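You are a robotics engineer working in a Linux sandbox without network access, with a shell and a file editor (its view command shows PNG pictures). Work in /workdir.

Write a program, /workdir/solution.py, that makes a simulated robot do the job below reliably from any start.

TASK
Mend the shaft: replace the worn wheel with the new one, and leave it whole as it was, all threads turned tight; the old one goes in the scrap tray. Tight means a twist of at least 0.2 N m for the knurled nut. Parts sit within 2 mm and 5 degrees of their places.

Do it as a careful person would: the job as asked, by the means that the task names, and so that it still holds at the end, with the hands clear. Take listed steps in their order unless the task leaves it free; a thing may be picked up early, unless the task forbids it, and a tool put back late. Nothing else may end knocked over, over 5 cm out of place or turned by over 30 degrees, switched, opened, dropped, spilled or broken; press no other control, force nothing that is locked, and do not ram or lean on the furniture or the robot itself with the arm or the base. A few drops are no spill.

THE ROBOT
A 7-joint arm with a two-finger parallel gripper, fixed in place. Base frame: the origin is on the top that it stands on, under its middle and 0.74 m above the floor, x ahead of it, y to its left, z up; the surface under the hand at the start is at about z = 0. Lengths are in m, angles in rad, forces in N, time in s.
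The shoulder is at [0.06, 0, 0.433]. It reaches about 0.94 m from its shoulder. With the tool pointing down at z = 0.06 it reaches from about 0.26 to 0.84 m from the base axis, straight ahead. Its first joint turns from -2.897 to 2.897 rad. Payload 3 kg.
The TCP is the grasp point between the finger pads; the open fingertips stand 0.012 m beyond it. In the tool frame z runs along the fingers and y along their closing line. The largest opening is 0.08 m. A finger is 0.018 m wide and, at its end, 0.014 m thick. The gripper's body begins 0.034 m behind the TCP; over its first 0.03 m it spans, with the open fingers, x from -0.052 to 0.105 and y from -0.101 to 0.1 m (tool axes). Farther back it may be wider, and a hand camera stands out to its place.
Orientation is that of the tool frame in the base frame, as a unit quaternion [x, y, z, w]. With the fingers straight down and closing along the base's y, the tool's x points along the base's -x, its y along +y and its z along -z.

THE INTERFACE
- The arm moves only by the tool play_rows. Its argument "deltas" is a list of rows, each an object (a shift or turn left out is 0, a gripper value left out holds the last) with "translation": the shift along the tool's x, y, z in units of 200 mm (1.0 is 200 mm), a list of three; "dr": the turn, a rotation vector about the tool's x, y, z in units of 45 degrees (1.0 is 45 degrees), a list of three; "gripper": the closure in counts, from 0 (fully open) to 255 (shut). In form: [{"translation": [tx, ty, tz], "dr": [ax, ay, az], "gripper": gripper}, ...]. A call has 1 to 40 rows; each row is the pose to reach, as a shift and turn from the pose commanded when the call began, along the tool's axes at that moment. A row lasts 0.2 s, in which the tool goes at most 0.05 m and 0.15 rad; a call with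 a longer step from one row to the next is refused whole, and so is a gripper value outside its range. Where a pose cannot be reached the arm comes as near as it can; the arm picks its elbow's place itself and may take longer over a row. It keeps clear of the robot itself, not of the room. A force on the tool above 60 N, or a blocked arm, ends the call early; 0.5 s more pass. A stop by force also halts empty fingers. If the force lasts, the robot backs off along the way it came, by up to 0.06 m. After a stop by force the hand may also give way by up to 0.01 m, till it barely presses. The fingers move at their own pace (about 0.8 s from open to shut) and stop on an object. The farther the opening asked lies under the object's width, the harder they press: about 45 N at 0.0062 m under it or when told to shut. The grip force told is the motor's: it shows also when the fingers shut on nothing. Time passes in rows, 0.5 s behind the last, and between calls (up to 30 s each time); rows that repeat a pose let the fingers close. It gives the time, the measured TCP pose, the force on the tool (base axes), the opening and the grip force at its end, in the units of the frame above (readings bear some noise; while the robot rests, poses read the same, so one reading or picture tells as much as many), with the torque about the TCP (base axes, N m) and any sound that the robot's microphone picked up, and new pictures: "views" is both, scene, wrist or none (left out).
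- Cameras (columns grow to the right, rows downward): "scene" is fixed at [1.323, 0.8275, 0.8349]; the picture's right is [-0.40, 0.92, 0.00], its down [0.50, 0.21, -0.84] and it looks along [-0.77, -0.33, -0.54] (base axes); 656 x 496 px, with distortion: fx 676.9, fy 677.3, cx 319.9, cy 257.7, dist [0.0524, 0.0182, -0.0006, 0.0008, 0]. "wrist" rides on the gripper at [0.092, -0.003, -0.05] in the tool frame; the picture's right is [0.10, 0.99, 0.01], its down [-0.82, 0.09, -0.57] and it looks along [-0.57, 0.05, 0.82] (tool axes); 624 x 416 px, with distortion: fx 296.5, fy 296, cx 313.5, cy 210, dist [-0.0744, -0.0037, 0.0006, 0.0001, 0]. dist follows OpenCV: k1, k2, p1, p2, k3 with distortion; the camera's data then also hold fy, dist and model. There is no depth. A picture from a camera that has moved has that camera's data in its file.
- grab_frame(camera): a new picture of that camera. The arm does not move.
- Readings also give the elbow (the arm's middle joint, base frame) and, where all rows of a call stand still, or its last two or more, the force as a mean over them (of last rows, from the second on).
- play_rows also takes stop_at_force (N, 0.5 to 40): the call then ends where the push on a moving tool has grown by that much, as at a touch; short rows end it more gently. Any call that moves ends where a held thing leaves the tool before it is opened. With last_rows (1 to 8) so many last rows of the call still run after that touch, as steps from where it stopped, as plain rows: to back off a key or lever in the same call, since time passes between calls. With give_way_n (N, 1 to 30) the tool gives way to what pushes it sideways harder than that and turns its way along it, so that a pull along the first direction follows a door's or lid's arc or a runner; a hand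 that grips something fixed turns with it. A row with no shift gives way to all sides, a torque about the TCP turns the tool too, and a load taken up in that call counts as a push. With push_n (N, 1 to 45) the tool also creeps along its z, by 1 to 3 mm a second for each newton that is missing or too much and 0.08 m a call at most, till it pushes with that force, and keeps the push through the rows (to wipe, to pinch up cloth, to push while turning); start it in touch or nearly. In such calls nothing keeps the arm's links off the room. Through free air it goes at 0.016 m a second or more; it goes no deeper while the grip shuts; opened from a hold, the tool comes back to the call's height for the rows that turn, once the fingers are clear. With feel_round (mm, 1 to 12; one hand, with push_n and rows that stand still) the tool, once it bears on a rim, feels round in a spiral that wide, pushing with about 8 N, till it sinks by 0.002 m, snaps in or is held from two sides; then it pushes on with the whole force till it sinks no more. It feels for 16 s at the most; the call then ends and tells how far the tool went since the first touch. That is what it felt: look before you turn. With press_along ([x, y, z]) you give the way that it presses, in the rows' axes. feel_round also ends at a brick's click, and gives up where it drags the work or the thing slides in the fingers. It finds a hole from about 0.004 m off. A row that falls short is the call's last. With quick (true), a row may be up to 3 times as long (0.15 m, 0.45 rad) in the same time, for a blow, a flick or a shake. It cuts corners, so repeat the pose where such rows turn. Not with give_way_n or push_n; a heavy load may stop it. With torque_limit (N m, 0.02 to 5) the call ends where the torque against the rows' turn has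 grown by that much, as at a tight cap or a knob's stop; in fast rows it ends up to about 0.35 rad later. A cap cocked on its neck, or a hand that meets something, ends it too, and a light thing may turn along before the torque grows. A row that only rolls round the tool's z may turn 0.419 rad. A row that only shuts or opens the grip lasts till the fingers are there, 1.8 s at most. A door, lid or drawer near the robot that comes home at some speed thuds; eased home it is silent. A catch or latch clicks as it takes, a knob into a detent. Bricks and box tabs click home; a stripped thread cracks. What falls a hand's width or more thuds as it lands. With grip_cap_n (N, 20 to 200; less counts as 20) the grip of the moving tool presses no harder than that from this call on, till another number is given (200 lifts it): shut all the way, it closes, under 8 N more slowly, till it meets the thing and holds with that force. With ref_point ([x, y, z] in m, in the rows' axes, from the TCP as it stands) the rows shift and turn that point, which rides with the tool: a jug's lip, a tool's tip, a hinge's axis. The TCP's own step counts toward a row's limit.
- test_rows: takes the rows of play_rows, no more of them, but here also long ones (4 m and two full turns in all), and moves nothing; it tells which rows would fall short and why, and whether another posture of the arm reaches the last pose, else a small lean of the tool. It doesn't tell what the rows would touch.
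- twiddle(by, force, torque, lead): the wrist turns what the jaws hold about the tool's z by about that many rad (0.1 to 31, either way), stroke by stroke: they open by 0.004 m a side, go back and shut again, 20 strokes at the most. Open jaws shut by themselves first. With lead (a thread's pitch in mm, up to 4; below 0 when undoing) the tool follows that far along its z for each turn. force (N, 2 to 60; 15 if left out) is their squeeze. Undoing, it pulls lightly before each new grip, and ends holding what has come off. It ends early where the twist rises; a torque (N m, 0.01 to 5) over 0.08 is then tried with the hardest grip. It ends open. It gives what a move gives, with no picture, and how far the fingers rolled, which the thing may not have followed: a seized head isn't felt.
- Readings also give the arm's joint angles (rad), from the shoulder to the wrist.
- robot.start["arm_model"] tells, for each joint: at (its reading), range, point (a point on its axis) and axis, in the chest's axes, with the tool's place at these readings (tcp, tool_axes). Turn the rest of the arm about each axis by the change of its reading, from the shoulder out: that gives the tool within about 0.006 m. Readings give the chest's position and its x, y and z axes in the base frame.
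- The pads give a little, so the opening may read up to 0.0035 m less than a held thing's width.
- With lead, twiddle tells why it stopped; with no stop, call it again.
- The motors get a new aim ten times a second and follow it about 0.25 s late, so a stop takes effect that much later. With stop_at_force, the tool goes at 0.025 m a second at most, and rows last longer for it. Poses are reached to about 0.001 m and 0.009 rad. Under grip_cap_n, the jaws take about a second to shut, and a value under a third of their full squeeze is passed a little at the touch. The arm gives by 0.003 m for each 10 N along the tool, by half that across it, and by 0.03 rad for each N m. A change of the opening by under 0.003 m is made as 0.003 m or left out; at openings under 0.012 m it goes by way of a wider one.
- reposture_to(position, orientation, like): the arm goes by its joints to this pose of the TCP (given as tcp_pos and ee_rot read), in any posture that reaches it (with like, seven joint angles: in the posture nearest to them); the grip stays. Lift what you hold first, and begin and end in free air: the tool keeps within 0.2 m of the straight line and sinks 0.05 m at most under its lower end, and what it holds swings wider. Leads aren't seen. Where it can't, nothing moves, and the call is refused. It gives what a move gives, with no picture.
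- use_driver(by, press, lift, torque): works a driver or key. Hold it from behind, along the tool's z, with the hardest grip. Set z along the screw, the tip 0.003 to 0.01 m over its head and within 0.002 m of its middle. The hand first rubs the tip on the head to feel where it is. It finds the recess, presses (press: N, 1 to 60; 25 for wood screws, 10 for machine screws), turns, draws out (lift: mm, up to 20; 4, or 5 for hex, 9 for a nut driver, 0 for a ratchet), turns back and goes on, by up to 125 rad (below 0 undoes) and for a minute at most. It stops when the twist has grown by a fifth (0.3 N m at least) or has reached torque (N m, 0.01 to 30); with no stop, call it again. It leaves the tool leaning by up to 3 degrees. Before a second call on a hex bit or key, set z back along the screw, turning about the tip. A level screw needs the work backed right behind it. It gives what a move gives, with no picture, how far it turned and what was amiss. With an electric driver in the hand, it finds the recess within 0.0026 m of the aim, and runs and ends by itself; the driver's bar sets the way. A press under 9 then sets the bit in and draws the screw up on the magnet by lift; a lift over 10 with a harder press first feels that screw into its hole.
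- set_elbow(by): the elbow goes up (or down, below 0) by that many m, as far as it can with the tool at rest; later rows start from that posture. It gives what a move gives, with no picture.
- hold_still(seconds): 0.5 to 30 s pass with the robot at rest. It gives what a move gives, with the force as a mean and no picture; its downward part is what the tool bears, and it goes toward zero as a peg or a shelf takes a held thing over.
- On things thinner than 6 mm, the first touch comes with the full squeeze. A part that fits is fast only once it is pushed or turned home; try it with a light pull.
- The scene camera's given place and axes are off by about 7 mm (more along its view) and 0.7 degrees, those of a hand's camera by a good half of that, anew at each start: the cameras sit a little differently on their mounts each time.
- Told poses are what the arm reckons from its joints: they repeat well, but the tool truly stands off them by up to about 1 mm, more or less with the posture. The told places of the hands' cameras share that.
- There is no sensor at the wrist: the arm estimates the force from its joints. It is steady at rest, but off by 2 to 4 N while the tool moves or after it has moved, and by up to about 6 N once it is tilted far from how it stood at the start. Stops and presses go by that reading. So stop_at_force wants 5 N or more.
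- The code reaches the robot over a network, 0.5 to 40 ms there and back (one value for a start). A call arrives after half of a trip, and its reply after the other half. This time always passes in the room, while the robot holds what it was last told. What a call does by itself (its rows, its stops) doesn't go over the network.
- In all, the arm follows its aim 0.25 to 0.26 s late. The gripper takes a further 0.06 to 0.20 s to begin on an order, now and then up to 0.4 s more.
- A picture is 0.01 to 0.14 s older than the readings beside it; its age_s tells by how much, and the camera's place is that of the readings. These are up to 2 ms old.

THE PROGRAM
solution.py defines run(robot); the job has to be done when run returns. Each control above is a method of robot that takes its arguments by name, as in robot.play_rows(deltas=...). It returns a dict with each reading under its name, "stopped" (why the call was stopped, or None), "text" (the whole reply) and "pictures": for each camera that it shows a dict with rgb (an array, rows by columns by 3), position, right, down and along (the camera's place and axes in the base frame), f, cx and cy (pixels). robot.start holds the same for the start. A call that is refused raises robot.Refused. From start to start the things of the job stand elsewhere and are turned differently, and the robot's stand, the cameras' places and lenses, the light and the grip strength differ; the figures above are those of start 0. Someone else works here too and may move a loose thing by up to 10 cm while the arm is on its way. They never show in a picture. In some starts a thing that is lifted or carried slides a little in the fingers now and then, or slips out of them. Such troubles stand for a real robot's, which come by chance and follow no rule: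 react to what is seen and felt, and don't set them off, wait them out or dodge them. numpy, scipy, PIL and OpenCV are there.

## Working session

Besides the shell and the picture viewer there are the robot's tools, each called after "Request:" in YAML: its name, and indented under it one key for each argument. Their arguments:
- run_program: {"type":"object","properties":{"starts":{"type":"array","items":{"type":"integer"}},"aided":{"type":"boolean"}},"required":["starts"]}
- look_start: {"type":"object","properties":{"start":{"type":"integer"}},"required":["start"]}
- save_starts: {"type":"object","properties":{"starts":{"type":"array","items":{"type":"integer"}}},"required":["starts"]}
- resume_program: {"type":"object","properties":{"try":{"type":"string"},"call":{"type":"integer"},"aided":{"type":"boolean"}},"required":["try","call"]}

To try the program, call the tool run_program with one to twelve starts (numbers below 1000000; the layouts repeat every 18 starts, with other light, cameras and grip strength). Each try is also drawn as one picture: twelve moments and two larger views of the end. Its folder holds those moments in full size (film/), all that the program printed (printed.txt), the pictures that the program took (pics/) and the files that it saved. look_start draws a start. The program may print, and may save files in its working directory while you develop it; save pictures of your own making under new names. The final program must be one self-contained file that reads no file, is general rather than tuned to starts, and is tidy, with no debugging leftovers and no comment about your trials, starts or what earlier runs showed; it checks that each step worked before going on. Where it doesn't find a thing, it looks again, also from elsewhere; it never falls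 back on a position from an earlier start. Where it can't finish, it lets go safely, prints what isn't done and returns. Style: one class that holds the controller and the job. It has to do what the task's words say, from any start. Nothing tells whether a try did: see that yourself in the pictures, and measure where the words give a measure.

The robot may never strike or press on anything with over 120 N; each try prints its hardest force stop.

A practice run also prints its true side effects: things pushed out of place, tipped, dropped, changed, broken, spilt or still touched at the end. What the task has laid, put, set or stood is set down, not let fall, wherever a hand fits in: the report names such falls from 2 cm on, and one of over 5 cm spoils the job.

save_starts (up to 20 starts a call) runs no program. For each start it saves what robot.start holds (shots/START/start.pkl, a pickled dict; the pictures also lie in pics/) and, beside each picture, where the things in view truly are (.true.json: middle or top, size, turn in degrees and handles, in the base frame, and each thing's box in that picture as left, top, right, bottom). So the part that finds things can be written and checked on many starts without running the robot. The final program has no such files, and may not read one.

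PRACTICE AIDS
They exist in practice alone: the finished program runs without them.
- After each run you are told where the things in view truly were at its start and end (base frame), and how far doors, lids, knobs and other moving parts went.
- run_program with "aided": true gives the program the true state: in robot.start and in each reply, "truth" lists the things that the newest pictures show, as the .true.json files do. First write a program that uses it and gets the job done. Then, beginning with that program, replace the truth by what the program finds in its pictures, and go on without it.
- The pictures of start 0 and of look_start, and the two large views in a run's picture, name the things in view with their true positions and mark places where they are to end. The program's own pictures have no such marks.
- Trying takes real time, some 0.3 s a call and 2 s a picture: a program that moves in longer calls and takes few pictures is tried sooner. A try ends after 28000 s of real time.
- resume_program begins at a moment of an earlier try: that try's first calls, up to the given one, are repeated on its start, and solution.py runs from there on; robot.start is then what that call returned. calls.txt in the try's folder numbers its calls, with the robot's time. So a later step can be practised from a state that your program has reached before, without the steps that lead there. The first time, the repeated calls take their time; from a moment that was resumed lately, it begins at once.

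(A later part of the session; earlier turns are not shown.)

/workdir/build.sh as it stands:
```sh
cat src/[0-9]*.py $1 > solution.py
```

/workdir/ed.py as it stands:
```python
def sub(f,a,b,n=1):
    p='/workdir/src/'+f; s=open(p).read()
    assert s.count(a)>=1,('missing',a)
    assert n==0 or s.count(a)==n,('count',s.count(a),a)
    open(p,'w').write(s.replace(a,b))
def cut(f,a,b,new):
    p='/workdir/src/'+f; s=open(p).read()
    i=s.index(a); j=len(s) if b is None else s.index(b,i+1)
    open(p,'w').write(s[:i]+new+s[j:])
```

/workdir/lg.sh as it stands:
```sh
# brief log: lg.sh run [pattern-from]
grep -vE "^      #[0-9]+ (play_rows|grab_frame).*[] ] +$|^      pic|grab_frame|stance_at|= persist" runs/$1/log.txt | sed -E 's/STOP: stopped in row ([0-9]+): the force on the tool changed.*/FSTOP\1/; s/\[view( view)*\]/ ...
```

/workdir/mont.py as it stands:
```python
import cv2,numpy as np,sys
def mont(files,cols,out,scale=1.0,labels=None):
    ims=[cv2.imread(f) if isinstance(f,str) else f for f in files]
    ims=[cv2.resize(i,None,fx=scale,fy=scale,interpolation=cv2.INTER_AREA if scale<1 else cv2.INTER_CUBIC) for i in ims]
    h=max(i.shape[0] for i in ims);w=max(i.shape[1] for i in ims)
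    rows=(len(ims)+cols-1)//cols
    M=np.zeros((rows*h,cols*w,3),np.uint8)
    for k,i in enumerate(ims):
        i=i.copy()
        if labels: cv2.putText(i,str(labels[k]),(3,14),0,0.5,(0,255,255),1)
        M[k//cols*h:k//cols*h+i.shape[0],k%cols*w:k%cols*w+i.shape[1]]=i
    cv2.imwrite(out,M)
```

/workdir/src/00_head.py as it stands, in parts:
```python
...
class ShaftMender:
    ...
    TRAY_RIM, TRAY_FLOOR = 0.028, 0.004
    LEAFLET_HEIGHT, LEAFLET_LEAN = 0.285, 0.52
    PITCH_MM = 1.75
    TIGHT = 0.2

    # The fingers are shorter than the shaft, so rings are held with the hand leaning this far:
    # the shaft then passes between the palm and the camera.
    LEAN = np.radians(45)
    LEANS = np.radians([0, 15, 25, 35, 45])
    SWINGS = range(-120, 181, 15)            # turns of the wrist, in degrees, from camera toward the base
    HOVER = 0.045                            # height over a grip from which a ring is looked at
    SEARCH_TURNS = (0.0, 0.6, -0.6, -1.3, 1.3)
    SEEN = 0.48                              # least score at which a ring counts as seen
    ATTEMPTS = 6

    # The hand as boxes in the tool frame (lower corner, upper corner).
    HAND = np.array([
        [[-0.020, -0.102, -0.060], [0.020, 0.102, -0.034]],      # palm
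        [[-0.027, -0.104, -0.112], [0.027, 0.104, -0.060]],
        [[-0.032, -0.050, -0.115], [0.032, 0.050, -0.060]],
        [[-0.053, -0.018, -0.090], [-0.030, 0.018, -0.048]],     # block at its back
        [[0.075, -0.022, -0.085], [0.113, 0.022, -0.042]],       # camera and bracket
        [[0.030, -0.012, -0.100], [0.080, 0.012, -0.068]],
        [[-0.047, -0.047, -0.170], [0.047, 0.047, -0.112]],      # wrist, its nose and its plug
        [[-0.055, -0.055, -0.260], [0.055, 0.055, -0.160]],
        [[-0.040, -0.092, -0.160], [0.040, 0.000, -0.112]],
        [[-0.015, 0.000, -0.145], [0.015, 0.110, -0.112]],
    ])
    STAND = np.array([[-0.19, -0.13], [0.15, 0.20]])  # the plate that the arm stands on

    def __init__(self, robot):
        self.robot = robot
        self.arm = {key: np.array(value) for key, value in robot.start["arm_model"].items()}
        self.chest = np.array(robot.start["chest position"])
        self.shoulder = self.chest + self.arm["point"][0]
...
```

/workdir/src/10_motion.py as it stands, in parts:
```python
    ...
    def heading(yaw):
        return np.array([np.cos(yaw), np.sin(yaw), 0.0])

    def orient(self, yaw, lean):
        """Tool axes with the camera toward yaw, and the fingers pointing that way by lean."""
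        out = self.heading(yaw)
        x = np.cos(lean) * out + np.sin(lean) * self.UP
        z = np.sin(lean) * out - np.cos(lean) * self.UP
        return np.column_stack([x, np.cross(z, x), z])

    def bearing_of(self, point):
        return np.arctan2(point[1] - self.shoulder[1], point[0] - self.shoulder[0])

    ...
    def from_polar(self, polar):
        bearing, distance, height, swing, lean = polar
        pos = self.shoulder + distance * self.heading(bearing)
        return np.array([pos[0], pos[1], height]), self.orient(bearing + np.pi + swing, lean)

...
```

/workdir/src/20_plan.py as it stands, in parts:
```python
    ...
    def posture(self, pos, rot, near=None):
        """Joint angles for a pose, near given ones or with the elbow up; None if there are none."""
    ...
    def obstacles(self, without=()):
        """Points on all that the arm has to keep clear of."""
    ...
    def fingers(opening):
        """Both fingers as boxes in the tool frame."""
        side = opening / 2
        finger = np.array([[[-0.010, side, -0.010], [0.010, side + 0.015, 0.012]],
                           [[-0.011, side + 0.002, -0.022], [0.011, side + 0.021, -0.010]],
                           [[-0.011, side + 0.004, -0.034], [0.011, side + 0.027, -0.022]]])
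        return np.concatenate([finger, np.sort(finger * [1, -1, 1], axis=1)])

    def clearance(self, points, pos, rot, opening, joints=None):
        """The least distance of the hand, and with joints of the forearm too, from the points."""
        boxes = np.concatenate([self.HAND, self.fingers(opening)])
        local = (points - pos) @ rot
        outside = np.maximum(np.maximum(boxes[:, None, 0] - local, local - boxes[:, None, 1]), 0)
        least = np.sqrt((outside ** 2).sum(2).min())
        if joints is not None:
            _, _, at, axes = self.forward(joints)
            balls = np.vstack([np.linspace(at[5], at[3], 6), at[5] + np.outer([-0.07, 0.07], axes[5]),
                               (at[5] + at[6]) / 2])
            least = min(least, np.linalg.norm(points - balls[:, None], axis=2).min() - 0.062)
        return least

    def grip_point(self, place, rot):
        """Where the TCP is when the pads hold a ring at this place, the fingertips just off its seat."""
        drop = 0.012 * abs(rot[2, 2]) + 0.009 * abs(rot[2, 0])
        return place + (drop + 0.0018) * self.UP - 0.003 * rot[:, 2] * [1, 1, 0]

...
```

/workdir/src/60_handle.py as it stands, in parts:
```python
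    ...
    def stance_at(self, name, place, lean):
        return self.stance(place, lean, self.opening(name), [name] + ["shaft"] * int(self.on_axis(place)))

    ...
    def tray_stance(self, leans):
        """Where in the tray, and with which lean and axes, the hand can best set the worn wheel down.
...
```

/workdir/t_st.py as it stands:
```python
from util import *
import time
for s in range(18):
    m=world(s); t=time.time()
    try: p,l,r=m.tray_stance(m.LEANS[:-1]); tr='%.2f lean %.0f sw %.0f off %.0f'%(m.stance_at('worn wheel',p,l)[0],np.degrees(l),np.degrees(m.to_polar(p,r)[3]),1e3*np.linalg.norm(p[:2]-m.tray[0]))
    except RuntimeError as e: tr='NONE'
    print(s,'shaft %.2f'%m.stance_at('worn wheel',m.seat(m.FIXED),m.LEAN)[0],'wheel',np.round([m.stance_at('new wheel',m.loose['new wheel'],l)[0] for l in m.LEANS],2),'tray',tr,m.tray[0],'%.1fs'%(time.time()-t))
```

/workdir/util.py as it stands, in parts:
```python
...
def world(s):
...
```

```bash
cd /workdir && python - <<'E'
from ed import *
sub('20_plan.py','(at[5] + at[6]) / 2])','(at[5] + pos - 0.21 * rot[:, 2]) / 2])')
E
sh build.sh src/dev_log.py; cat > t_st3.py <<'E'
from util import *
m=world(7); b=m.bearing_of(m.tray[0]); m.stack=m.FIXED[:]
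p,l,r=m.tray_stance(m.LEANS[:-1]); print(p,l,m.stance_at('worn wheel',p,l)[0])
O=m.obstacles()
for sw,le in [(180,25),(180,30),(180,35),(165,30),(195,30)]:
    for r in (.836,):
        p,rot=m.from_polar([b,r,m.table+.004,np.radians(sw),np.radians(le)]); g=m.grip_point(p,rot)
        for off in (0,.025,.05):
            q=g+off*m.heading(m.tray[1]+np.pi); j=m.posture(q,rot)
            print(sw,le,off,None if j is None else j.round(2),[round(1e3*m.clearance(O,q+[0,0,z],rot,.064)) for z in (0,.015,.05,.1)],None if j is None else round(1e3*m.clearance(O,q,rot,.064,j)))
E
python t_st3.py
```

```text
[0.6326 0.6079 0.016 ] 0.4363323129985824 0.5944254347178117
180 25 0 [ 0.79  1.62 -0.    0.59  0.    0.49 -3.14] [0, 0, 14, 31] 0
180 25 0.025 [ 0.82  1.59 -0.01  0.67 -0.01  0.45 -3.1 ] [0, 3, 20, 43] 0
180 25 0.05 [ 0.86  1.58 -0.03  0.69 -0.01  0.44 -3.05] [0, 0, 23, 45] 0
180 30 0 [ 0.79  1.56 -0.    0.76  0.    0.3  -3.14] [0, 0, 10, 26] -1
180 30 0.025 [ 0.83  1.55 -0.02  0.79 -0.01  0.29 -3.09] [0, 0, 12, 40] 0
180 30 0.05 [ 0.87  1.54 -0.04  0.8  -0.01  0.28 -3.04] [0, 0, 20, 43] 0
180 35 0 [ 0.79  1.55  0.    0.82  0.    0.16 -3.14] [0, 0, 3, 21] -1
180 35 0.025 [ 0.83  1.54 -0.03  0.85 -0.01  0.14 -3.08] [0, 0, 3, 37] 0
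180 35 0.05 [ 0.88  1.53 -0.06  0.86 -0.01  0.14 -3.02] [0, 0, 11, 40] 0
165 30 0 [ 0.87  1.58 -0.17  0.73 -0.06  0.35 -2.7 ] [1, 2, 10, 35] 1
165 30 0.025 [ 0.91  1.56 -0.19  0.75 -0.07  0.35 -2.65] [0, 0, 6, 34] 0
165 30 0.05 [ 0.95  1.56 -0.2   0.76 -0.08  0.35 -2.6 ] [0, 0, 0, 29] 0
195 30 0 [ 0.7   1.58  0.17  0.72  0.06  0.35 -3.58] [0, 0, 9, 27] -6
195 30 0.025 [ 0.74  1.56  0.15  0.76  0.06  0.32 -3.54] [0, 0, 13, 32] 0
195 30 0.05 [ 0.77  1.55  0.14  0.79  0.05  0.31 -3.49] [0, 0, 17, 46] 0
```

```bash
cd /workdir && cat > t_st3.py <<'E'
from util import *
m=world(7); b=m.bearing_of(m.tray[0]); m.stack=m.FIXED[:]; mid,yaw,half=m.tray
O=m.obstacles()
for sw,le in [(180,25),(180,30),(180,35),(170,30),(190,30)]:
        for off in (.025,.04,.05):
            p=np.r_[mid,m.table+.004]-off*m.heading(yaw)-.016*m.heading(yaw+np.pi/2)
            rot=m.orient(m.bearing_of(p)+np.pi+np.radians(sw),np.radians(le)); q=m.grip_point(p,rot); j=m.posture(q,rot)
            B=np.concatenate([m.HAND,m.fingers(.064)]); L=(O-q)@rot
            D=np.linalg.norm(np.maximum(np.maximum(B[:,None,0]-L,L-B[:,None,1]),0),axis=2)
            print(sw,le,off,None if j is None else j[3].round(2),[(int(k),round(1e3*D[k].min()),round(O[D[k].argmin(),2].item(),3)) for k in np.argsort(D.min(1))[:4]])
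E
python t_st3.py
```

```text
180 25 0.025 0.65 [(6, 0, 0.13), (15, 9, 0.027), (7, 10, 0.13), (14, 13, 0.027)]
180 25 0.04 0.67 [(14, 0, 0.027), (13, 4, 0.012), (15, 6, 0.027), (6, 9, 0.13)]
180 25 0.05 0.67 [(13, 0, 0.012), (14, 0, 0.027), (0, 3, 0.042), (15, 6, 0.027)]
180 30 0.025 0.77 [(6, 0, 0.13), (7, 6, 0.13), (15, 8, 0.027), (0, 10, 0.027)]
180 30 0.04 0.79 [(14, 0, 0.027), (13, 4, 0.012), (15, 5, 0.027), (7, 8, 0.13)]
180 30 0.05 0.79 [(13, 0, 0.012), (14, 0, 0.027), (0, 3, 0.042), (15, 5, 0.027)]
180 35 0.025 0.84 [(6, 0, 0.13), (9, 1, 0.13), (7, 3, 0.13), (2, 3, 0.094)]
180 35 0.04 0.85 [(14, 0, 0.027), (9, 1, 0.13), (15, 3, 0.027), (13, 4, 0.012)]
180 35 0.05 0.85 [(13, 0, 0.012), (14, 0, 0.027), (9, 2, 0.13), (15, 3, 0.027)]
170 30 0.025 0.76 [(9, 2, 0.13), (15, 6, 0.027), (12, 6, 0.027), (11, 6, 0.027)]
170 30 0.04 0.77 [(14, 0, 0.027), (9, 0, 0.13), (13, 4, 0.012), (15, 4, 0.027)]
170 30 0.05 0.78 [(0, 0, 0.042), (14, 0, 0.027), (13, 0, 0.012), (9, 0, 0.13)]
190 30 0.025 0.76 [(6, 0, 0.13), (7, 2, 0.13), (0, 10, 0.027), (15, 11, 0.027)]
190 30 0.04 0.77 [(6, 0, 0.13), (14, 0, 0.027), (7, 1, 0.13), (13, 3, 0.012)]
190 30 0.05 0.78 [(6, 0, 0.13), (7, 0, 0.13), (13, 0, 0.012), (14, 0, 0.027)]
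```

```bash
cd /workdir && python - <<'E'
from ed import *
cut('00_head.py','        [[-0.047, -0.047','        [[-0.015, 0.000','''        [[-0.040, -0.092, -0.160], [0.040, 0.000, -0.112]],      # nose and plug of the wrist
''')
sub('00_head.py','''    STAND =''','''    WRIST = ((0.046, -0.170, -0.112), (0.055, -0.260, -0.160))  # cylinders round the tool's z
    STAND =''')
sub('20_plan.py','''        if joints is not None:
            _, _, at''','''        for radius, low, high in self.WRIST:
            least = min(least, np.hypot(np.maximum(np.hypot(local[:, 0], local[:, 1]) - radius, 0),
                                        local[:, 2] - np.clip(local[:, 2], low, high)).min())
        if joints is not None:
            _, _, at''')
sub('00_head.py','[0, 15, 25, 35, 45]','[0, 12, 22, 31, 45]')
sub('60_handle.py','-1:1:9j','-1:1:11j')
E
sh build.sh src/dev_log.py; sed -i 's/m=world(s); t=time.time()/m=world(s); m.stack=m.FIXED[:]; t=time.time()/; s/off %.0f.%(/off %.0f z %.0f'"'"'%(/; s/p\[:2\]-m.tray\[0\]))/p[:2]-m.tray[0]),1e3*(p[2]-m.table))/' t_st.py;  python t_st.py | cut -c1-150
```

```text
0 shaft 2.81 wheel [2.68 2.62 2.62 2.54 1.93] tray 1.96 lean 0 sw 45 off 0 z 4 [0.331 0.576] 0.7s
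1 shaft 2.83 wheel [2.65 2.65 2.64 2.59 2.02] tray 1.92 lean 0 sw 60 off 0 z 4 [0.671 0.358] 0.6s
2 shaft 2.83 wheel [1.52 0.64 0.   0.   0.  ] tray 1.32 lean 12 sw -15 off 0 z 4 [ 0.04  -0.266] 0.8s
3 shaft 2.83 wheel [2.36 2.79 2.79 2.79 2.77] tray 1.03 lean 0 sw 45 off 0 z 4 [0.342 0.096] 0.8s
4 shaft 2.83 wheel [2.45 2.72 2.71 2.67 2.47] tray 2.00 lean 0 sw -0 off 0 z 4 [0.442 0.468] 0.6s
5 shaft 2.83 wheel [2.13 2.7  2.72 2.75 2.77] tray 1.01 lean 22 sw -60 off 10 z 4 [ 0.127 -0.204] 0.9s
6 shaft 2.83 wheel [2.68 2.72 2.7  2.67 1.84] tray 1.92 lean 0 sw 90 off 0 z 4 [0.616 0.382] 0.7s
7 shaft 2.64 wheel [2.54 2.57 2.47 2.43 1.84] tray 0.33 lean 31 sw 180 off 35 z 4 [0.663 0.603] 5.3s
8 shaft 2.81 wheel [1.26 2.06 2.62 2.77 2.82] tray 0.91 lean 22 sw -60 off 18 z 4 [ 0.276 -0.036] 4.2s
9 shaft 2.83 wheel [2.25 2.73 2.75 2.79 2.79] tray 1.04 lean 12 sw 60 off 0 z 4 [0.309 0.007] 1.5s
10 shaft 2.83 wheel [0.85 0.92 0.74 0.47 0.  ] tray 1.92 lean 0 sw 60 off 0 z 4 [0.696 0.298] 0.5s
11 shaft 2.83 wheel [1.62 2.49 2.76 2.78 2.81] tray 0.91 lean 22 sw -60 off 17 z 4 [ 0.252 -0.075] 2.7s
12 shaft 2.83 wheel [0.9  1.74 2.21 2.57 2.77] tray 0.99 lean 22 sw -0 off 0 z 4 [ 0.259 -0.003] 1.0s
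13 shaft 2.81 wheel [1.34 1.98 1.8  1.97 1.49] tray 1.84 lean 0 sw 75 off 0 z 4 [0.647 0.468] 0.7s
14 shaft 2.83 wheel [0.46 1.39 1.38 1.44 2.  ] tray 1.14 lean 22 sw -45 off 9 z 4 [ 0.167 -0.187] 1.1s
15 shaft 2.83 wheel [2.09 2.71 2.7  2.74 2.75] tray 0.95 lean 12 sw 60 off 0 z 4 [ 0.204 -0.196] 1.0s
16 shaft 2.83 wheel [2.73 2.73 2.72 2.7  2.61] tray 1.94 lean 0 sw 60 off 0 z 4 [0.296 0.622] 0.7s
17 shaft 2.83 wheel [1.5  1.44 1.38 1.34 0.18] tray 1.04 lean 22 sw -30 off 0 z 4 [ 0.255 -0.069] 1.0s
```

Request:
run_program:
  starts: [7,8,2,10]
  aided: true

```text
start 7: the program ran to its end; ended at 706 s after 320 calls; force stops 0; side effects: none; picture: runs/016_start7/film.png
truly, at the start (base frame, m): belt pulley middle [0.599, 0.494, 0.037], turned 47.0 degrees; brass spacer middle [0.599, 0.494, 0.051], turned 47.0 degrees; new wheel middle [0.677, 0.388, 0.006], turned -84.0 degrees; brass spacer middle [0.599, 0.494, 0.081], turned 47.0 degrees; ball bearing middle [0.599, 0.494, 0.093], turned 47.0 degrees; end collar middle [0.599, 0.494, 0.104], turned 47.0 degrees; knurled nut middle [0.599, 0.494, 0.119], turned -28.0 degrees; worn wheel middle [0.599, 0.494, 0.066], turned 47.0 degrees; scrap tray top [0.663, 0.603, 0.001], turned -40.0 degrees; leaflet middle [0.376, 0.642, 0.136], turned 44.0 degrees
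truly, at the end (base frame, m): belt pulley middle [0.599, 0.494, 0.037], turned 47.0 degrees; brass spacer middle [0.599, 0.493, 0.051], turned 47.0 degrees; new wheel middle [0.599, 0.494, 0.066], turned -59.0 degrees; brass spacer middle [0.599, 0.494, 0.081], turned 46.0 degrees; ball bearing middle [0.599, 0.494, 0.093], turned 46.0 degrees; end collar middle [0.586, 0.273, 0.012], turned -121.0 degrees; knurled nut middle [0.469, 0.364, 0.004], turned -61.0 degrees; worn wheel middle [0.626, 0.6, 0.009], turned -160.0 degrees; scrap tray top [0.664, 0.602, 0.001], turned -39.0 degrees; leaflet middle [0.376, 0.642, 0.136], turned 44.0 degrees
Trouble: it found no way there; nothing moved.
Trouble: it found no way there; nothing moved.
Trouble: the worn wheel is not seen in the tray.
Trouble: the collar slipped out of the fingers.
Trouble: the collar is not where it was.
Trouble: there is no room for the hand at the collar.
Trouble: there is no room for the hand at the collar.
Trouble: the collar is not where it was.
Trouble: there is no room for the hand at the collar.
Not done: fit the collar; turn the nut tight; check the tray.

start 8: the program ran to its end; ended at 724 s after 243 calls; force stops 0; side effects: none; picture: runs/016_start8/film.png
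truly, at the start (base frame, m): belt pulley middle [0.491, 0.054, 0.041], turned -175.0 degrees; new wheel middle [0.284, 0.218, 0.008], turned 180.0 degrees; brass spacer middle [0.491, 0.054, 0.088], turned -175.0 degrees; ball bearing middle [0.491, 0.054, 0.101], turned -175.0 degrees; end collar middle [0.491, 0.054, 0.112], turned -175.0 degrees; knurled nut middle [0.491, 0.054, 0.13], turned -126.0 degrees; worn wheel middle [0.491, 0.054, 0.072], turned -175.0 degrees; scrap tray top [0.276, -0.036, 0.004], turned -172.0 degrees; leaflet middle [0.61, -0.141, 0.123], turned 169.0 degrees; scrap tray middle [0.276, -0.036, 0.014], turned -172.0 degrees
truly, at the end (base frame, m): belt pulley middle [0.491, 0.054, 0.041], turned -175.0 degrees; new wheel middle [0.491, 0.053, 0.072], turned 173.0 degrees; brass spacer middle [0.491, 0.054, 0.088], turned -175.0 degrees; ball bearing middle [0.491, 0.053, 0.101], turned -175.0 degrees; end collar middle [0.49, 0.054, 0.112], turned -175.0 degrees; knurled nut middle [0.491, 0.054, 0.127], turned -14.0 degrees; worn wheel middle [0.276, -0.037, 0.012], turned 109.0 degrees; scrap tray top [0.276, -0.036, 0.004], turned -172.0 degrees
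The shaft is mended.

start 2: the program ran to its end; ended at 1108 s after 558 calls; force stops 0; side effects: none; picture: runs/016_start2/film.png
truly, at the start (base frame, m): belt pulley middle [0.24, -0.387, 0.039], turned 127.0 degrees; brass spacer middle [0.24, -0.387, 0.053], turned 127.0 degrees; new wheel middle [0.198, -0.302, 0.008], turned 160.0 degrees; brass spacer middle [0.24, -0.387, 0.082], turned 127.0 degrees; ball bearing middle [0.24, -0.387, 0.094], turned 127.0 degrees; end collar middle [0.24, -0.387, 0.106], turned 127.0 degrees; knurled nut middle [0.24, -0.387, 0.119], turned -142.0 degrees; worn wheel middle [0.24, -0.387, 0.067], turned 127.0 degrees; scrap tray top [0.04, -0.266, 0.004], turned 139.0 degrees; leaflet middle [0.068, -0.597, 0.133], turned 129.0 degrees; scrap tray middle [0.04, -0.266, 0.014], turned 139.0 degrees
truly, at the end (base frame, m): belt pulley middle [0.24, -0.387, 0.039], turned 127.0 degrees; brass spacer middle [0.24, -0.387, 0.053], turned 127.0 degrees; new wheel middle [0.24, -0.387, 0.067], turned 175.0 degrees; brass spacer middle [0.24, -0.387, 0.082], turned 128.0 degrees; ball bearing middle [0.269, -0.537, 0.005], turned 172.0 degrees; end collar middle [0.37, -0.497, 0.005], turned 90.0 degrees; knurled nut middle [0.409, -0.357, 0.007], turned -139.0 degrees; worn wheel middle [0.041, -0.266, 0.012], turned 84.0 degrees; scrap tray top [0.041, -0.266, 0.004], turned 139.0 degrees; leaflet middle [0.068, -0.597, 0.133], turned 129.0 degrees; scrap tray middle [0.041, -0.266, 0.014], turned 139.0 degrees
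Trouble: the nut has not come off.
Trouble: the bearing does not go on.
Trouble: the bearing does not go on.
Trouble: the bearing does not go on.
Trouble: the bearing does not go on.
Trouble: the bearing does not go on.
Trouble: the bearing does not go on.
Not done: fit the bearing; fit the collar; turn the nut tight; check the tray.

start 10: the program ran to its end; ended at 849 s after 495 calls; force stops 0; side effects: none; picture: runs/016_start10/film.png
truly, at the start (base frame, m): belt pulley middle [0.486, 0.196, 0.034], turned 9.0 degrees; brass spacer middle [0.486, 0.196, 0.048], turned 9.0 degrees; new wheel middle [0.549, 0.303, 0.003], turned -47.0 degrees; brass spacer middle [0.486, 0.196, 0.078], turned 9.0 degrees; ball bearing middle [0.486, 0.196, 0.091], turned 9.0 degrees; end collar middle [0.486, 0.196, 0.102], turned 9.0 degrees; knurled nut middle [0.486, 0.196, 0.115], turned 9.0 degrees; worn wheel middle [0.486, 0.196, 0.063], turned 9.0 degrees; scrap tray top [0.696, 0.298, -0.002], turned 15.0 degrees; leaflet middle [0.399, 0.46, 0.134], turned 14.0 degrees; scrap tray middle [0.696, 0.298, 0.008], turned 15.0 degrees
truly, at the end (base frame, m): belt pulley middle [0.486, 0.196, 0.034], turned 9.0 degrees; brass spacer middle [0.486, 0.196, 0.048], turned 9.0 degrees; new wheel middle [0.486, 0.196, 0.063], turned -54.0 degrees; brass spacer middle [0.486, 0.196, 0.078], turned 9.0 degrees; ball bearing middle [0.494, 0.081, 0.0], turned -36.0 degrees; end collar middle [0.576, 0.046, 0.0], turned -11.0 degrees; knurled nut middle [0.266, 0.225, 0.001], turned 49.0 degrees; worn wheel middle [0.693, 0.298, 0.007], turned 85.0 degrees; scrap tray top [0.697, 0.299, -0.002], turned 15.0 degrees; scrap tray middle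 [0.697, 0.299, 0.008], turned 15.0 degrees; leaflet middle [0.399, 0.46, 0.134], turned 14.0 degrees
Trouble: the nut slipped out of the fingers.
Trouble: the bearing does not go on.
Trouble: the bearing does not go on.
Trouble: the bearing does not go on.
Trouble: the bearing slipped out of the fingers.
Trouble: the bearing does not go on.
Trouble: the bearing does not go on.
Not done: fit the bearing; fit the collar; turn the nut tight; check the tray.
```

```bash
cd /workdir && for s in 2 10; do echo == $s; grep SHAFT runs/016_start$s/log.txt; sh lg.sh 016_start$s 170 | sed -E 's/ j \[[^]]*\]?//' | sed -n '/fit bearing/,$p' | grep -E "ring_in_hand|TRUTH ball|FSTOP|XX lower" | head -9; done; echo; sh lg.sh 016_start2 250 | sed -E 's/ j \[[^]]*\]?//; s/\{.by[^}]*\}//' | grep -E "twiddle|view nut |TRUTH kn"| grep -v fit_ring | head -24; echo; grep -B6 -m1 "take_stock" runs/016_start7/log.txt | cut -c1-260
```

```text
== 2
  SHAFT [ 0.2397 -0.3872] table -0.0025 scale 0.977 [-0.0024  0.0009 -0.0002  0.0043 -0.0063 -0.0007]
 TRUTH ball bearing [0.224, -0.561] [0.0, 0.011] 0
 TRUTH ball bearing [0.24, -0.387] [0.145, 0.156] 0
 = ring_in_hand [] -> [[-0.0007 0.0024 -0.0164] -0.0055 0.7025 0.7442] 0.1s ring at [ 0.2402 -0.3863 0.1435]
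 #253 p 22 f10 t 745.2 [0.241, -0.3897, 0.1186] F [0.2, -2.3, -6.5] w 0.037 67.5 FSTOP16
 TRUTH ball bearing [0.24, -0.387] [0.111, 0.122] 0
 = ring_in_hand [] -> [[-0.0012 0.0023 -0.016 ] 0.0044 0.8092 0.7327] 0.1s ring at [ 0.2397 -0.3875 0.1102]
 #257 p 10 f10 t 748.3 [0.241, -0.3895, 0.1222] F [1.2, -0.3, -0.9] w 0.037 67.7 FSTOP3
 TRUTH ball bearing [0.24, -0.387] [0.113, 0.124] 0
 = ring_in_hand [] -> [[-0.0011 0.0025 -0.0154] 0.0069 0.7733 0.7503] 0.1s ring at [ 0.2402 -0.3866 0.112 ]
== 10
  SHAFT [0.4852 0.1951] table -0.0034 scale 0.972 [-0.0036 -0.003   0.0021  0.0063 -0.0036  0.0069]
 TRUTH ball bearing [0.489, 0.197] [0.14, 0.151] 0
 = ring_in_hand [] -> [[ 0.0029 0.0013 -0.0205] 0.0135 0.7473 0.6707] 0.1s ring at [0.4896 0.1974 0.1382]
 #200 p 20 f10 t 484.4 [0.4835, 0.1943, 0.1214] F [0.6, 1.4, -4.4] w 0.0385 38.5 FSTOP14
 TRUTH ball bearing [0.485, 0.196] [0.109, 0.121] 1
 = ring_in_hand [] -> [[ 0.003 0.0008 -0.02 ] 0.0362 0.7645 0.6996] 0.1s ring at [0.4858 0.1953 0.1081]
 #204 p 10 f10 t 487.6 [0.4838, 0.1945, 0.1212] F [-0.9, 1.1, -3.0] w 0.0385 37.7 FSTOP4
 TRUTH ball bearing [0.486, 0.196] [0.109, 0.121] 1
 = ring_in_hand [] -> [[ 0.0029 0.0013 -0.0202] 0.0285 0.7765 0.7349] 0.1s ring at [0.4863 0.1959 0.1081]
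 #208 p 10 f10 t 490.8 [0.4836, 0.1941, 0.1207] F [-1.0, 1.6, -6.4] w 0.0385 37.4 FSTOP4

 TRUTH knurled nut [0.24, -0.387] [0.112, 0.126] 0
 = ring_on_shaft [view nut ] -> 0.0006 0.1s 0.70 
 #27 twiddle 0  t 79.4 [0.2396, -0.3872, 0.1232] F [2.9, -0.5, 0.5] w 0.0526 0.1 ['fingers rolled: -9.425']
 TRUTH knurled nut [0.24, -0.387] [0.115, 0.128] 0
 = ring_on_shaft [view nut ] -> 0.0044 0.1s 0.63 
 #32 twiddle 0  t 127.4 [0.24, -0.3875, 0.1258] F [1.2, -2.9, 0.3] w 0.0515 0.1 ['fingers rolled: -9.425']
 TRUTH knurled nut [0.24, -0.387] [0.117, 0.131] 0
 = ring_on_shaft [view nut ] -> 0.0068 0.1s 0.60 
 #37 twiddle 0  t 175.5 [0.2399, -0.3875, 0.1295] F [0.7, -2.3, -0.3] w 0.0513 0.0 ['fingers rolled: -9.425']
 TRUTH knurled nut [0.24, -0.387] [0.119, 0.133] 0
 = ring_on_shaft [view nut ] -> 0.0094 0.0s 0.73 
 #42 twiddle 0  t 225.5 [0.2402, -0.3876, 0.1322] F [0.0, -0.3, 0.8] w 0.0513 0.1 ['fingers rolled: -9.425']
 TRUTH knurled nut [0.24, -0.387] [0.121, 0.135] 0
 = ring_on_shaft [view nut ] -> 0.0107 0.1s 0.64 
 #47 twiddle 0  t 247.1 [0.2394, -0.3872, 0.1305] F [0.2, -4.2, -0.5] w 0.0513 0.0 STOP: it turns too hard, or the strokes slip, at about 1.38 N m ['fingers rolled: -0.105']
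 = ring_on_shaft [view nut ] -> 0.0104 0.1s 0.75 
 #52 twiddle 0  t 284.9 [0.2394, -0.3868, 0.1301] F [1.9, -1.4, 0.5] w 0.051 0.2 STOP: it turns too hard, or the strokes slip, at about 1.37 N m ['fingers rolled: -1.536']
 = ring_on_shaft [view nut ] -> 0.0108 0.0s 0.81 
 #57 twiddle 0  t 313.0 [0.239, -0.3871, 0.1311] F [1.2, -1.3, 0.4] w 0.0517 0.1 STOP: it turns too hard, or the strokes slip, at about 1.36 N m ['fingers rolled: -1.065']
 = ring_on_shaft [view nut ] -> 0.0104 0.1s 0.71 
 #62 twiddle 0  t 340.2 [0.2404, -0.3879, 0.1298] F [1.0, -1.4, -0.1] w 0.0513 0.1 STOP: it turns too hard, or the strokes slip, at about 1.37 N m ['fingers rolled: -1.065']
 = ring_on_shaft [view nut ] -> 0.0103 0.1s 0.75 
 #67 twiddle 0  t 367.4 [0.2395, -0.3873, 0.1306] F [2.0, -1.4, 0.2] w 0.0508 0.0 STOP: it turns too hard, or the strokes slip, at about 1.37 N m ['fingers rolled: -1.047']
 = ring_on_shaft [view nut ] -> 0.0105 0.1s 0.76 

      #64 play_rows 10 {'stop_at_force': 25} t 269.5 [0.5969, 0.4944, 0.1688] F [1.0, 1.1, 1.6] w 0.0275 58.1 j [ 0.87  0.93  0.03  1.41 -1.02  1.   -1.01]  
>> park []
  = stance_at [collar [ 0.5689  0.2835 -0.0012] 0.7854] -> [2.7042 arr(3, 3)] 0.1s  swing -90 
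>> set_down [[ 0.5689  0.2835 -0.0012] arr(3, 3)]
      #65 play_rows 37  t 272.5 [0.5955, 0.428, 0.1689] F [0.6, 0.2, 0.5] w 0.0275 58.4 j [ 0.84  1.42 -0.02  0.46 -0.48  1.88 -0.7 ]  
      #66 play_rows 10  t 275.1 [0.5931, 0.4265, 0.3444] F [-0.8, -0.6, 0.7] w 0.0275 57.9 j [ 0.89  1.19 -0.16  0.45 -0.41  2.08 -0.84]  
>> take_stock []
```

```bash
cd /workdir && ls && wc -l src/* && cat src/00_head.py src/10_motion.py
```

```text
base.py
build.sh
ed.py
lg.sh
mont.py
pics
reach.py
runs
shots
solution.py
src
start0
summ.py
t_coarse.py
t_fit.py
t_hand.py
t_over.py
t_ring.py
t_ring2.py
t_st.py
t_st2.py
t_st3.py
t_stand.py
t_stand2.py
t_survey.py
t_tray.py
util.py
v
   86 src/00_head.py
  123 src/10_motion.py
  184 src/20_plan.py
  269 src/30_vision.py
  211 src/40_find.py
   88 src/50_survey.py
  171 src/60_handle.py
  160 src/70_job.py
   42 src/dev_collect.py
   57 src/dev_log.py
 1391 total
"""Mends the gluer feed shaft: strips it to the worn wheel, fits the new one and builds it up."""
import cv2
import numpy as np
from scipy.optimize import least_squares
from scipy.spatial.transform import Rotation


class ShaftMender:
    """The controller and the job. A ring's place is the middle of its lower face."""

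    UP = np.array([0.0, 0.0, 1.0])

    # Rings at nominal size: outer radius, thickness, colour of the side, and the bands of the
    # face as (outer radius, colour) from the rim inward, the last of them being the bore.
    RINGS = {
        "boss": (0.0215, 0.0327, "green", [(0.0215, "green")]),
        "pulley": (0.0260, 0.0152, "iron", [(0.0260, "iron")]),
        "lower spacer": (0.0162, 0.0135, "brass", [(0.0162, "brass"), (0.0102, "hole")]),
        "worn wheel": (0.0257, 0.0173, "tan", [(0.0257, "tan"), (0.0176, "steel"), (0.0102, "hole")]),
        "new wheel": (0.0269, 0.0173, "blue", [(0.0269, "blue"), (0.0176, "steel"), (0.0102, "hole")]),
        "spacer": (0.0162, 0.0135, "brass", [(0.0162, "brass"), (0.0102, "hole")]),
        "bearing": (0.0200, 0.0115, "steel",
                    [(0.0200, "steel"), (0.0174, "black"), (0.0130, "steel"), (0.0102, "hole")]),
        "collar": (0.0148, 0.0115, "red", [(0.0148, "red"), (0.0102, "hole")]),
        "nut": (0.0178, 0.0144, "black", [(0.0178, "black"), (0.0062, "hole")]),
    }
    COLOURS = {
        "green": (58, 88, 70), "iron": (62, 60, 56), "brass": (135, 102, 32), "tan": (180, 130, 102),
        "blue": (62, 135, 168), "steel": (135, 136, 138), "red": (155, 44, 38), "black": (42, 42, 43),
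        "hole": (28, 29, 28), "table": (122, 125, 122),
    }
    FIXED = ["boss", "pulley", "lower spacer"]
    UPPER = ["spacer", "bearing", "collar"]
    SHAFT = (0.0096, 0.1115)                 # radius, height of its shoulder
    STUD = (0.0058, 0.1330)                  # radius, height of its tip
    PLATE = np.array([0.0575, 0.0475, 0.008])  # half length, half width, height
    TRAY_RIM, TRAY_FLOOR = 0.028, 0.004
    LEAFLET_HEIGHT, LEAFLET_LEAN = 0.285, 0.52
    PITCH_MM = 1.75
    TIGHT = 0.2

    # The fingers are shorter than the shaft, so rings are held with the hand leaning this far:
    # the shaft then passes between the palm and the camera.
    LEAN = np.radians(45)
    LEANS = np.radians([0, 12, 22, 31, 45])
    SWINGS = range(-120, 181, 15)            # turns of the wrist, in degrees, from camera toward the base
    HOVER = 0.045                            # height over a grip from which a ring is looked at
    SEARCH_TURNS = (0.0, 0.6, -0.6, -1.3, 1.3)
    SEEN = 0.48                              # least score at which a ring counts as seen
    ATTEMPTS = 6

    # The hand as boxes in the tool frame (lower corner, upper corner).
    HAND = np.array([
        [[-0.020, -0.102, -0.060], [0.020, 0.102, -0.034]],      # palm
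        [[-0.027, -0.104, -0.112], [0.027, 0.104, -0.060]],
        [[-0.032, -0.050, -0.115], [0.032, 0.050, -0.060]],
        [[-0.053, -0.018, -0.090], [-0.030, 0.018, -0.048]],     # block at its back
        [[0.075, -0.022, -0.085], [0.113, 0.022, -0.042]],       # camera and bracket
        [[0.030, -0.012, -0.100], [0.080, 0.012, -0.068]],
        [[-0.040, -0.092, -0.160], [0.040, 0.000, -0.112]],      # nose and plug of the wrist
        [[-0.015, 0.000, -0.145], [0.015, 0.110, -0.112]],
    ])
    WRIST = ((0.046, -0.170, -0.112), (0.055, -0.260, -0.160))  # cylinders round the tool's z
    STAND = np.array([[-0.19, -0.13], [0.15, 0.20]])  # the plate that the arm stands on

    def __init__(self, robot):
        self.robot = robot
        self.arm = {key: np.array(value) for key, value in robot.start["arm_model"].items()}
        self.chest = np.array(robot.start["chest position"])
        self.shoulder = self.chest + self.arm["point"][0]
        self.read(robot.start)
        self.reset_aim()
        self.mount = np.zeros(6)             # correction of the hand camera, in its own axes
        self.axis = None                     # where the shaft stands
        self.table = 0.0
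        self.scale = 1.0
        self.plate_yaw = 0.0
        self.stack = self.FIXED + ["worn wheel"] + self.UPPER + ["nut"]
        self.loose = {}                      # places of the rings that lie about
        self.tray = None                     # middle, yaw, half sizes
        self.leaflet = np.zeros((0, 3))
        self.bare = None                     # places on the table that are free
        self.held = None
        self.held_lean = 0.0                 # the hand's lean at which the held ring is level
        self.held_true = True                # whether it sits well enough in the fingers to be fitted

    # ------------------------------------------------------------------ moving

    @staticmethod
    def require(condition, trouble):
        if not condition:
            raise RuntimeError(trouble)

    def read(self, reply):
        self.pos = np.array(reply["tcp_pos"])
        self.rot = Rotation.from_quat(reply["ee_rot"]).as_matrix()
        self.force = np.array(reply["contact_force"])
        self.torque = np.array(reply["wrist_torque"])
        self.joints = np.array(reply["joint angles"])
        self.width = reply["gripper_width"]
        self.stopped = reply["stopped"] or ""
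        return self.stopped

    def reset_aim(self):
        self.aim_pos, self.aim_rot, self.aim_checks = self.pos.copy(), self.rot.copy(), 1

    @staticmethod
    def heading(yaw):
        return np.array([np.cos(yaw), np.sin(yaw), 0.0])

    def orient(self, yaw, lean):
        """Tool axes with the camera toward yaw, and the fingers pointing that way by lean."""
        out = self.heading(yaw)
        x = np.cos(lean) * out + np.sin(lean) * self.UP
        z = np.sin(lean) * out - np.cos(lean) * self.UP
        return np.column_stack([x, np.cross(z, x), z])

    def bearing_of(self, point):
        return np.arctan2(point[1] - self.shoulder[1], point[0] - self.shoulder[0])

    def to_polar(self, pos, rot, near=0.6):
        """A pose as bearing, distance, height, the wrist's swing (near a given one) and the hand's lean."""
        bearing = self.bearing_of(pos)
        yaw = np.arctan2(rot[0, 1], -rot[1, 1])
        swing = (yaw - bearing - near) % (2 * np.pi) - np.pi + near
        distance = np.linalg.norm((pos - self.shoulder)[:2])
        return np.array([bearing, distance, pos[2], swing, np.arcsin(rot[2, 0])])

    def from_polar(self, polar):
        bearing, distance, height, swing, lean = polar
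        pos = self.shoulder + distance * self.heading(bearing)
        return np.array([pos[0], pos[1], height]), self.orient(bearing + np.pi + swing, lean)

    def arc(self, start, end):
        """Poses that go round the arm's base, from one at the wrist's present swing to another."""
        a, b = self.to_polar(*start, near=-self.joints[6]), self.to_polar(*end)
        gap = np.abs(b - a)
        length = np.linalg.norm([gap[0] * max(a[1], b[1]), gap[1], gap[2]])
        turn = np.hypot((b - a)[0] + (b - a)[3], gap[4])
        count = int(max(length / 0.03, turn / 0.12)) + 1
        return [self.from_polar(a + (b - a) * k / count) for k in range(1, count + 1)]

    @staticmethod
    def straight(corners, rot):
        """Poses with the same axes along straight lines through the corners."""
        return [(pos, rot) for a, b in zip(corners, corners[1:])
                for pos in np.linspace(a, b, int(np.ceil(np.linalg.norm(b - a) / 0.02)) + 1)[1:]]

    def line(self, pos, rot, step):
        turn = Rotation.from_matrix(self.aim_rot.T @ rot).as_rotvec()
        shift = pos - self.aim_pos
        count = int(max(min(np.linalg.norm(shift) / step, 39), np.linalg.norm(turn) / 0.12)) + 1
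        return [(self.aim_pos + shift * k / count,
                 self.aim_rot @ Rotation.from_rotvec(turn * k / count).as_matrix())
                for k in range(1, count + 1)]

    def rows(self, poses):
        back = self.aim_rot.T
        return [{"translation": (back @ (pos - self.aim_pos) / 0.2).tolist(),
                 "dr": (Rotation.from_matrix(back @ rot).as_rotvec() / (np.pi / 4)).tolist()}
                for pos, rot in poses]

    def play(self, poses, **options):
        """Runs through the poses and keeps track of the commanded one. Tells if it got there."""
        for first in range(0, len(poses), 40):
            part = poses[first:first + 40]
            origin, way = self.aim_pos, part[-1][0] - self.aim_pos
            unturned = np.allclose(self.aim_rot, part[-1][1], atol=0.01)
            self.read(self.robot.play_rows(deltas=self.rows(part), **options))
            if not self.stopped:
                self.aim_pos, self.aim_rot = part[-1]
            elif unturned and "row's line" in self.stopped:
                self.aim_pos = origin + way * (way @ (self.pos - origin)) / max(way @ way, 1e-12)
            else:
                self.reset_aim()
            astray = (np.linalg.norm(self.aim_pos - self.pos) > 0.005
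                      or not np.allclose(self.aim_rot, self.rot, atol=0.04))
            if astray:
                self.reset_aim()
            self.check_hold()
            if self.stopped or astray:
                return False
        return True

    def check_hold(self):
        """Notices when the held ring has left the fingers."""
        if self.held and ("left the tool" in self.stopped or self.width < 2 * self.size(self.held)[0] - 0.008):
            name, self.held = self.held, None
            self.loose[name] = np.r_[self.pos[:2], self.table]
            raise RuntimeError(f"the {name} slipped out of the fingers")

    def trim_aim(self):
        """In free air the readings scatter round the commanded pose, so their mean tells it."""
        self.aim_checks = min(self.aim_checks + 1, 5)
        turn = Rotation.from_matrix(self.aim_rot.T @ self.rot).as_rotvec() / self.aim_checks
        self.aim_rot = self.aim_rot @ Rotation.from_rotvec(turn).as_matrix()
        self.aim_pos = self.aim_pos + (self.pos - self.aim_pos) / self.aim_checks

    def move(self, pos, rot=None, step=0.025, **options):
        rot = self.aim_rot if rot is None else rot
        return self.play(self.line(np.array(pos, float), rot, step), **options)

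    def move_to_height(self, height, **options):
        return self.move([self.aim_pos[0], self.aim_pos[1], height], **options)

    def set_jaws(self, opening):
        counts = int(round(255 * (1 - np.clip(opening / 0.08, 0, 1))))
        if self.read(self.robot.play_rows(deltas=[{"gripper": counts}] * 2, grip_cap_n=200)):
            self.reset_aim()
```

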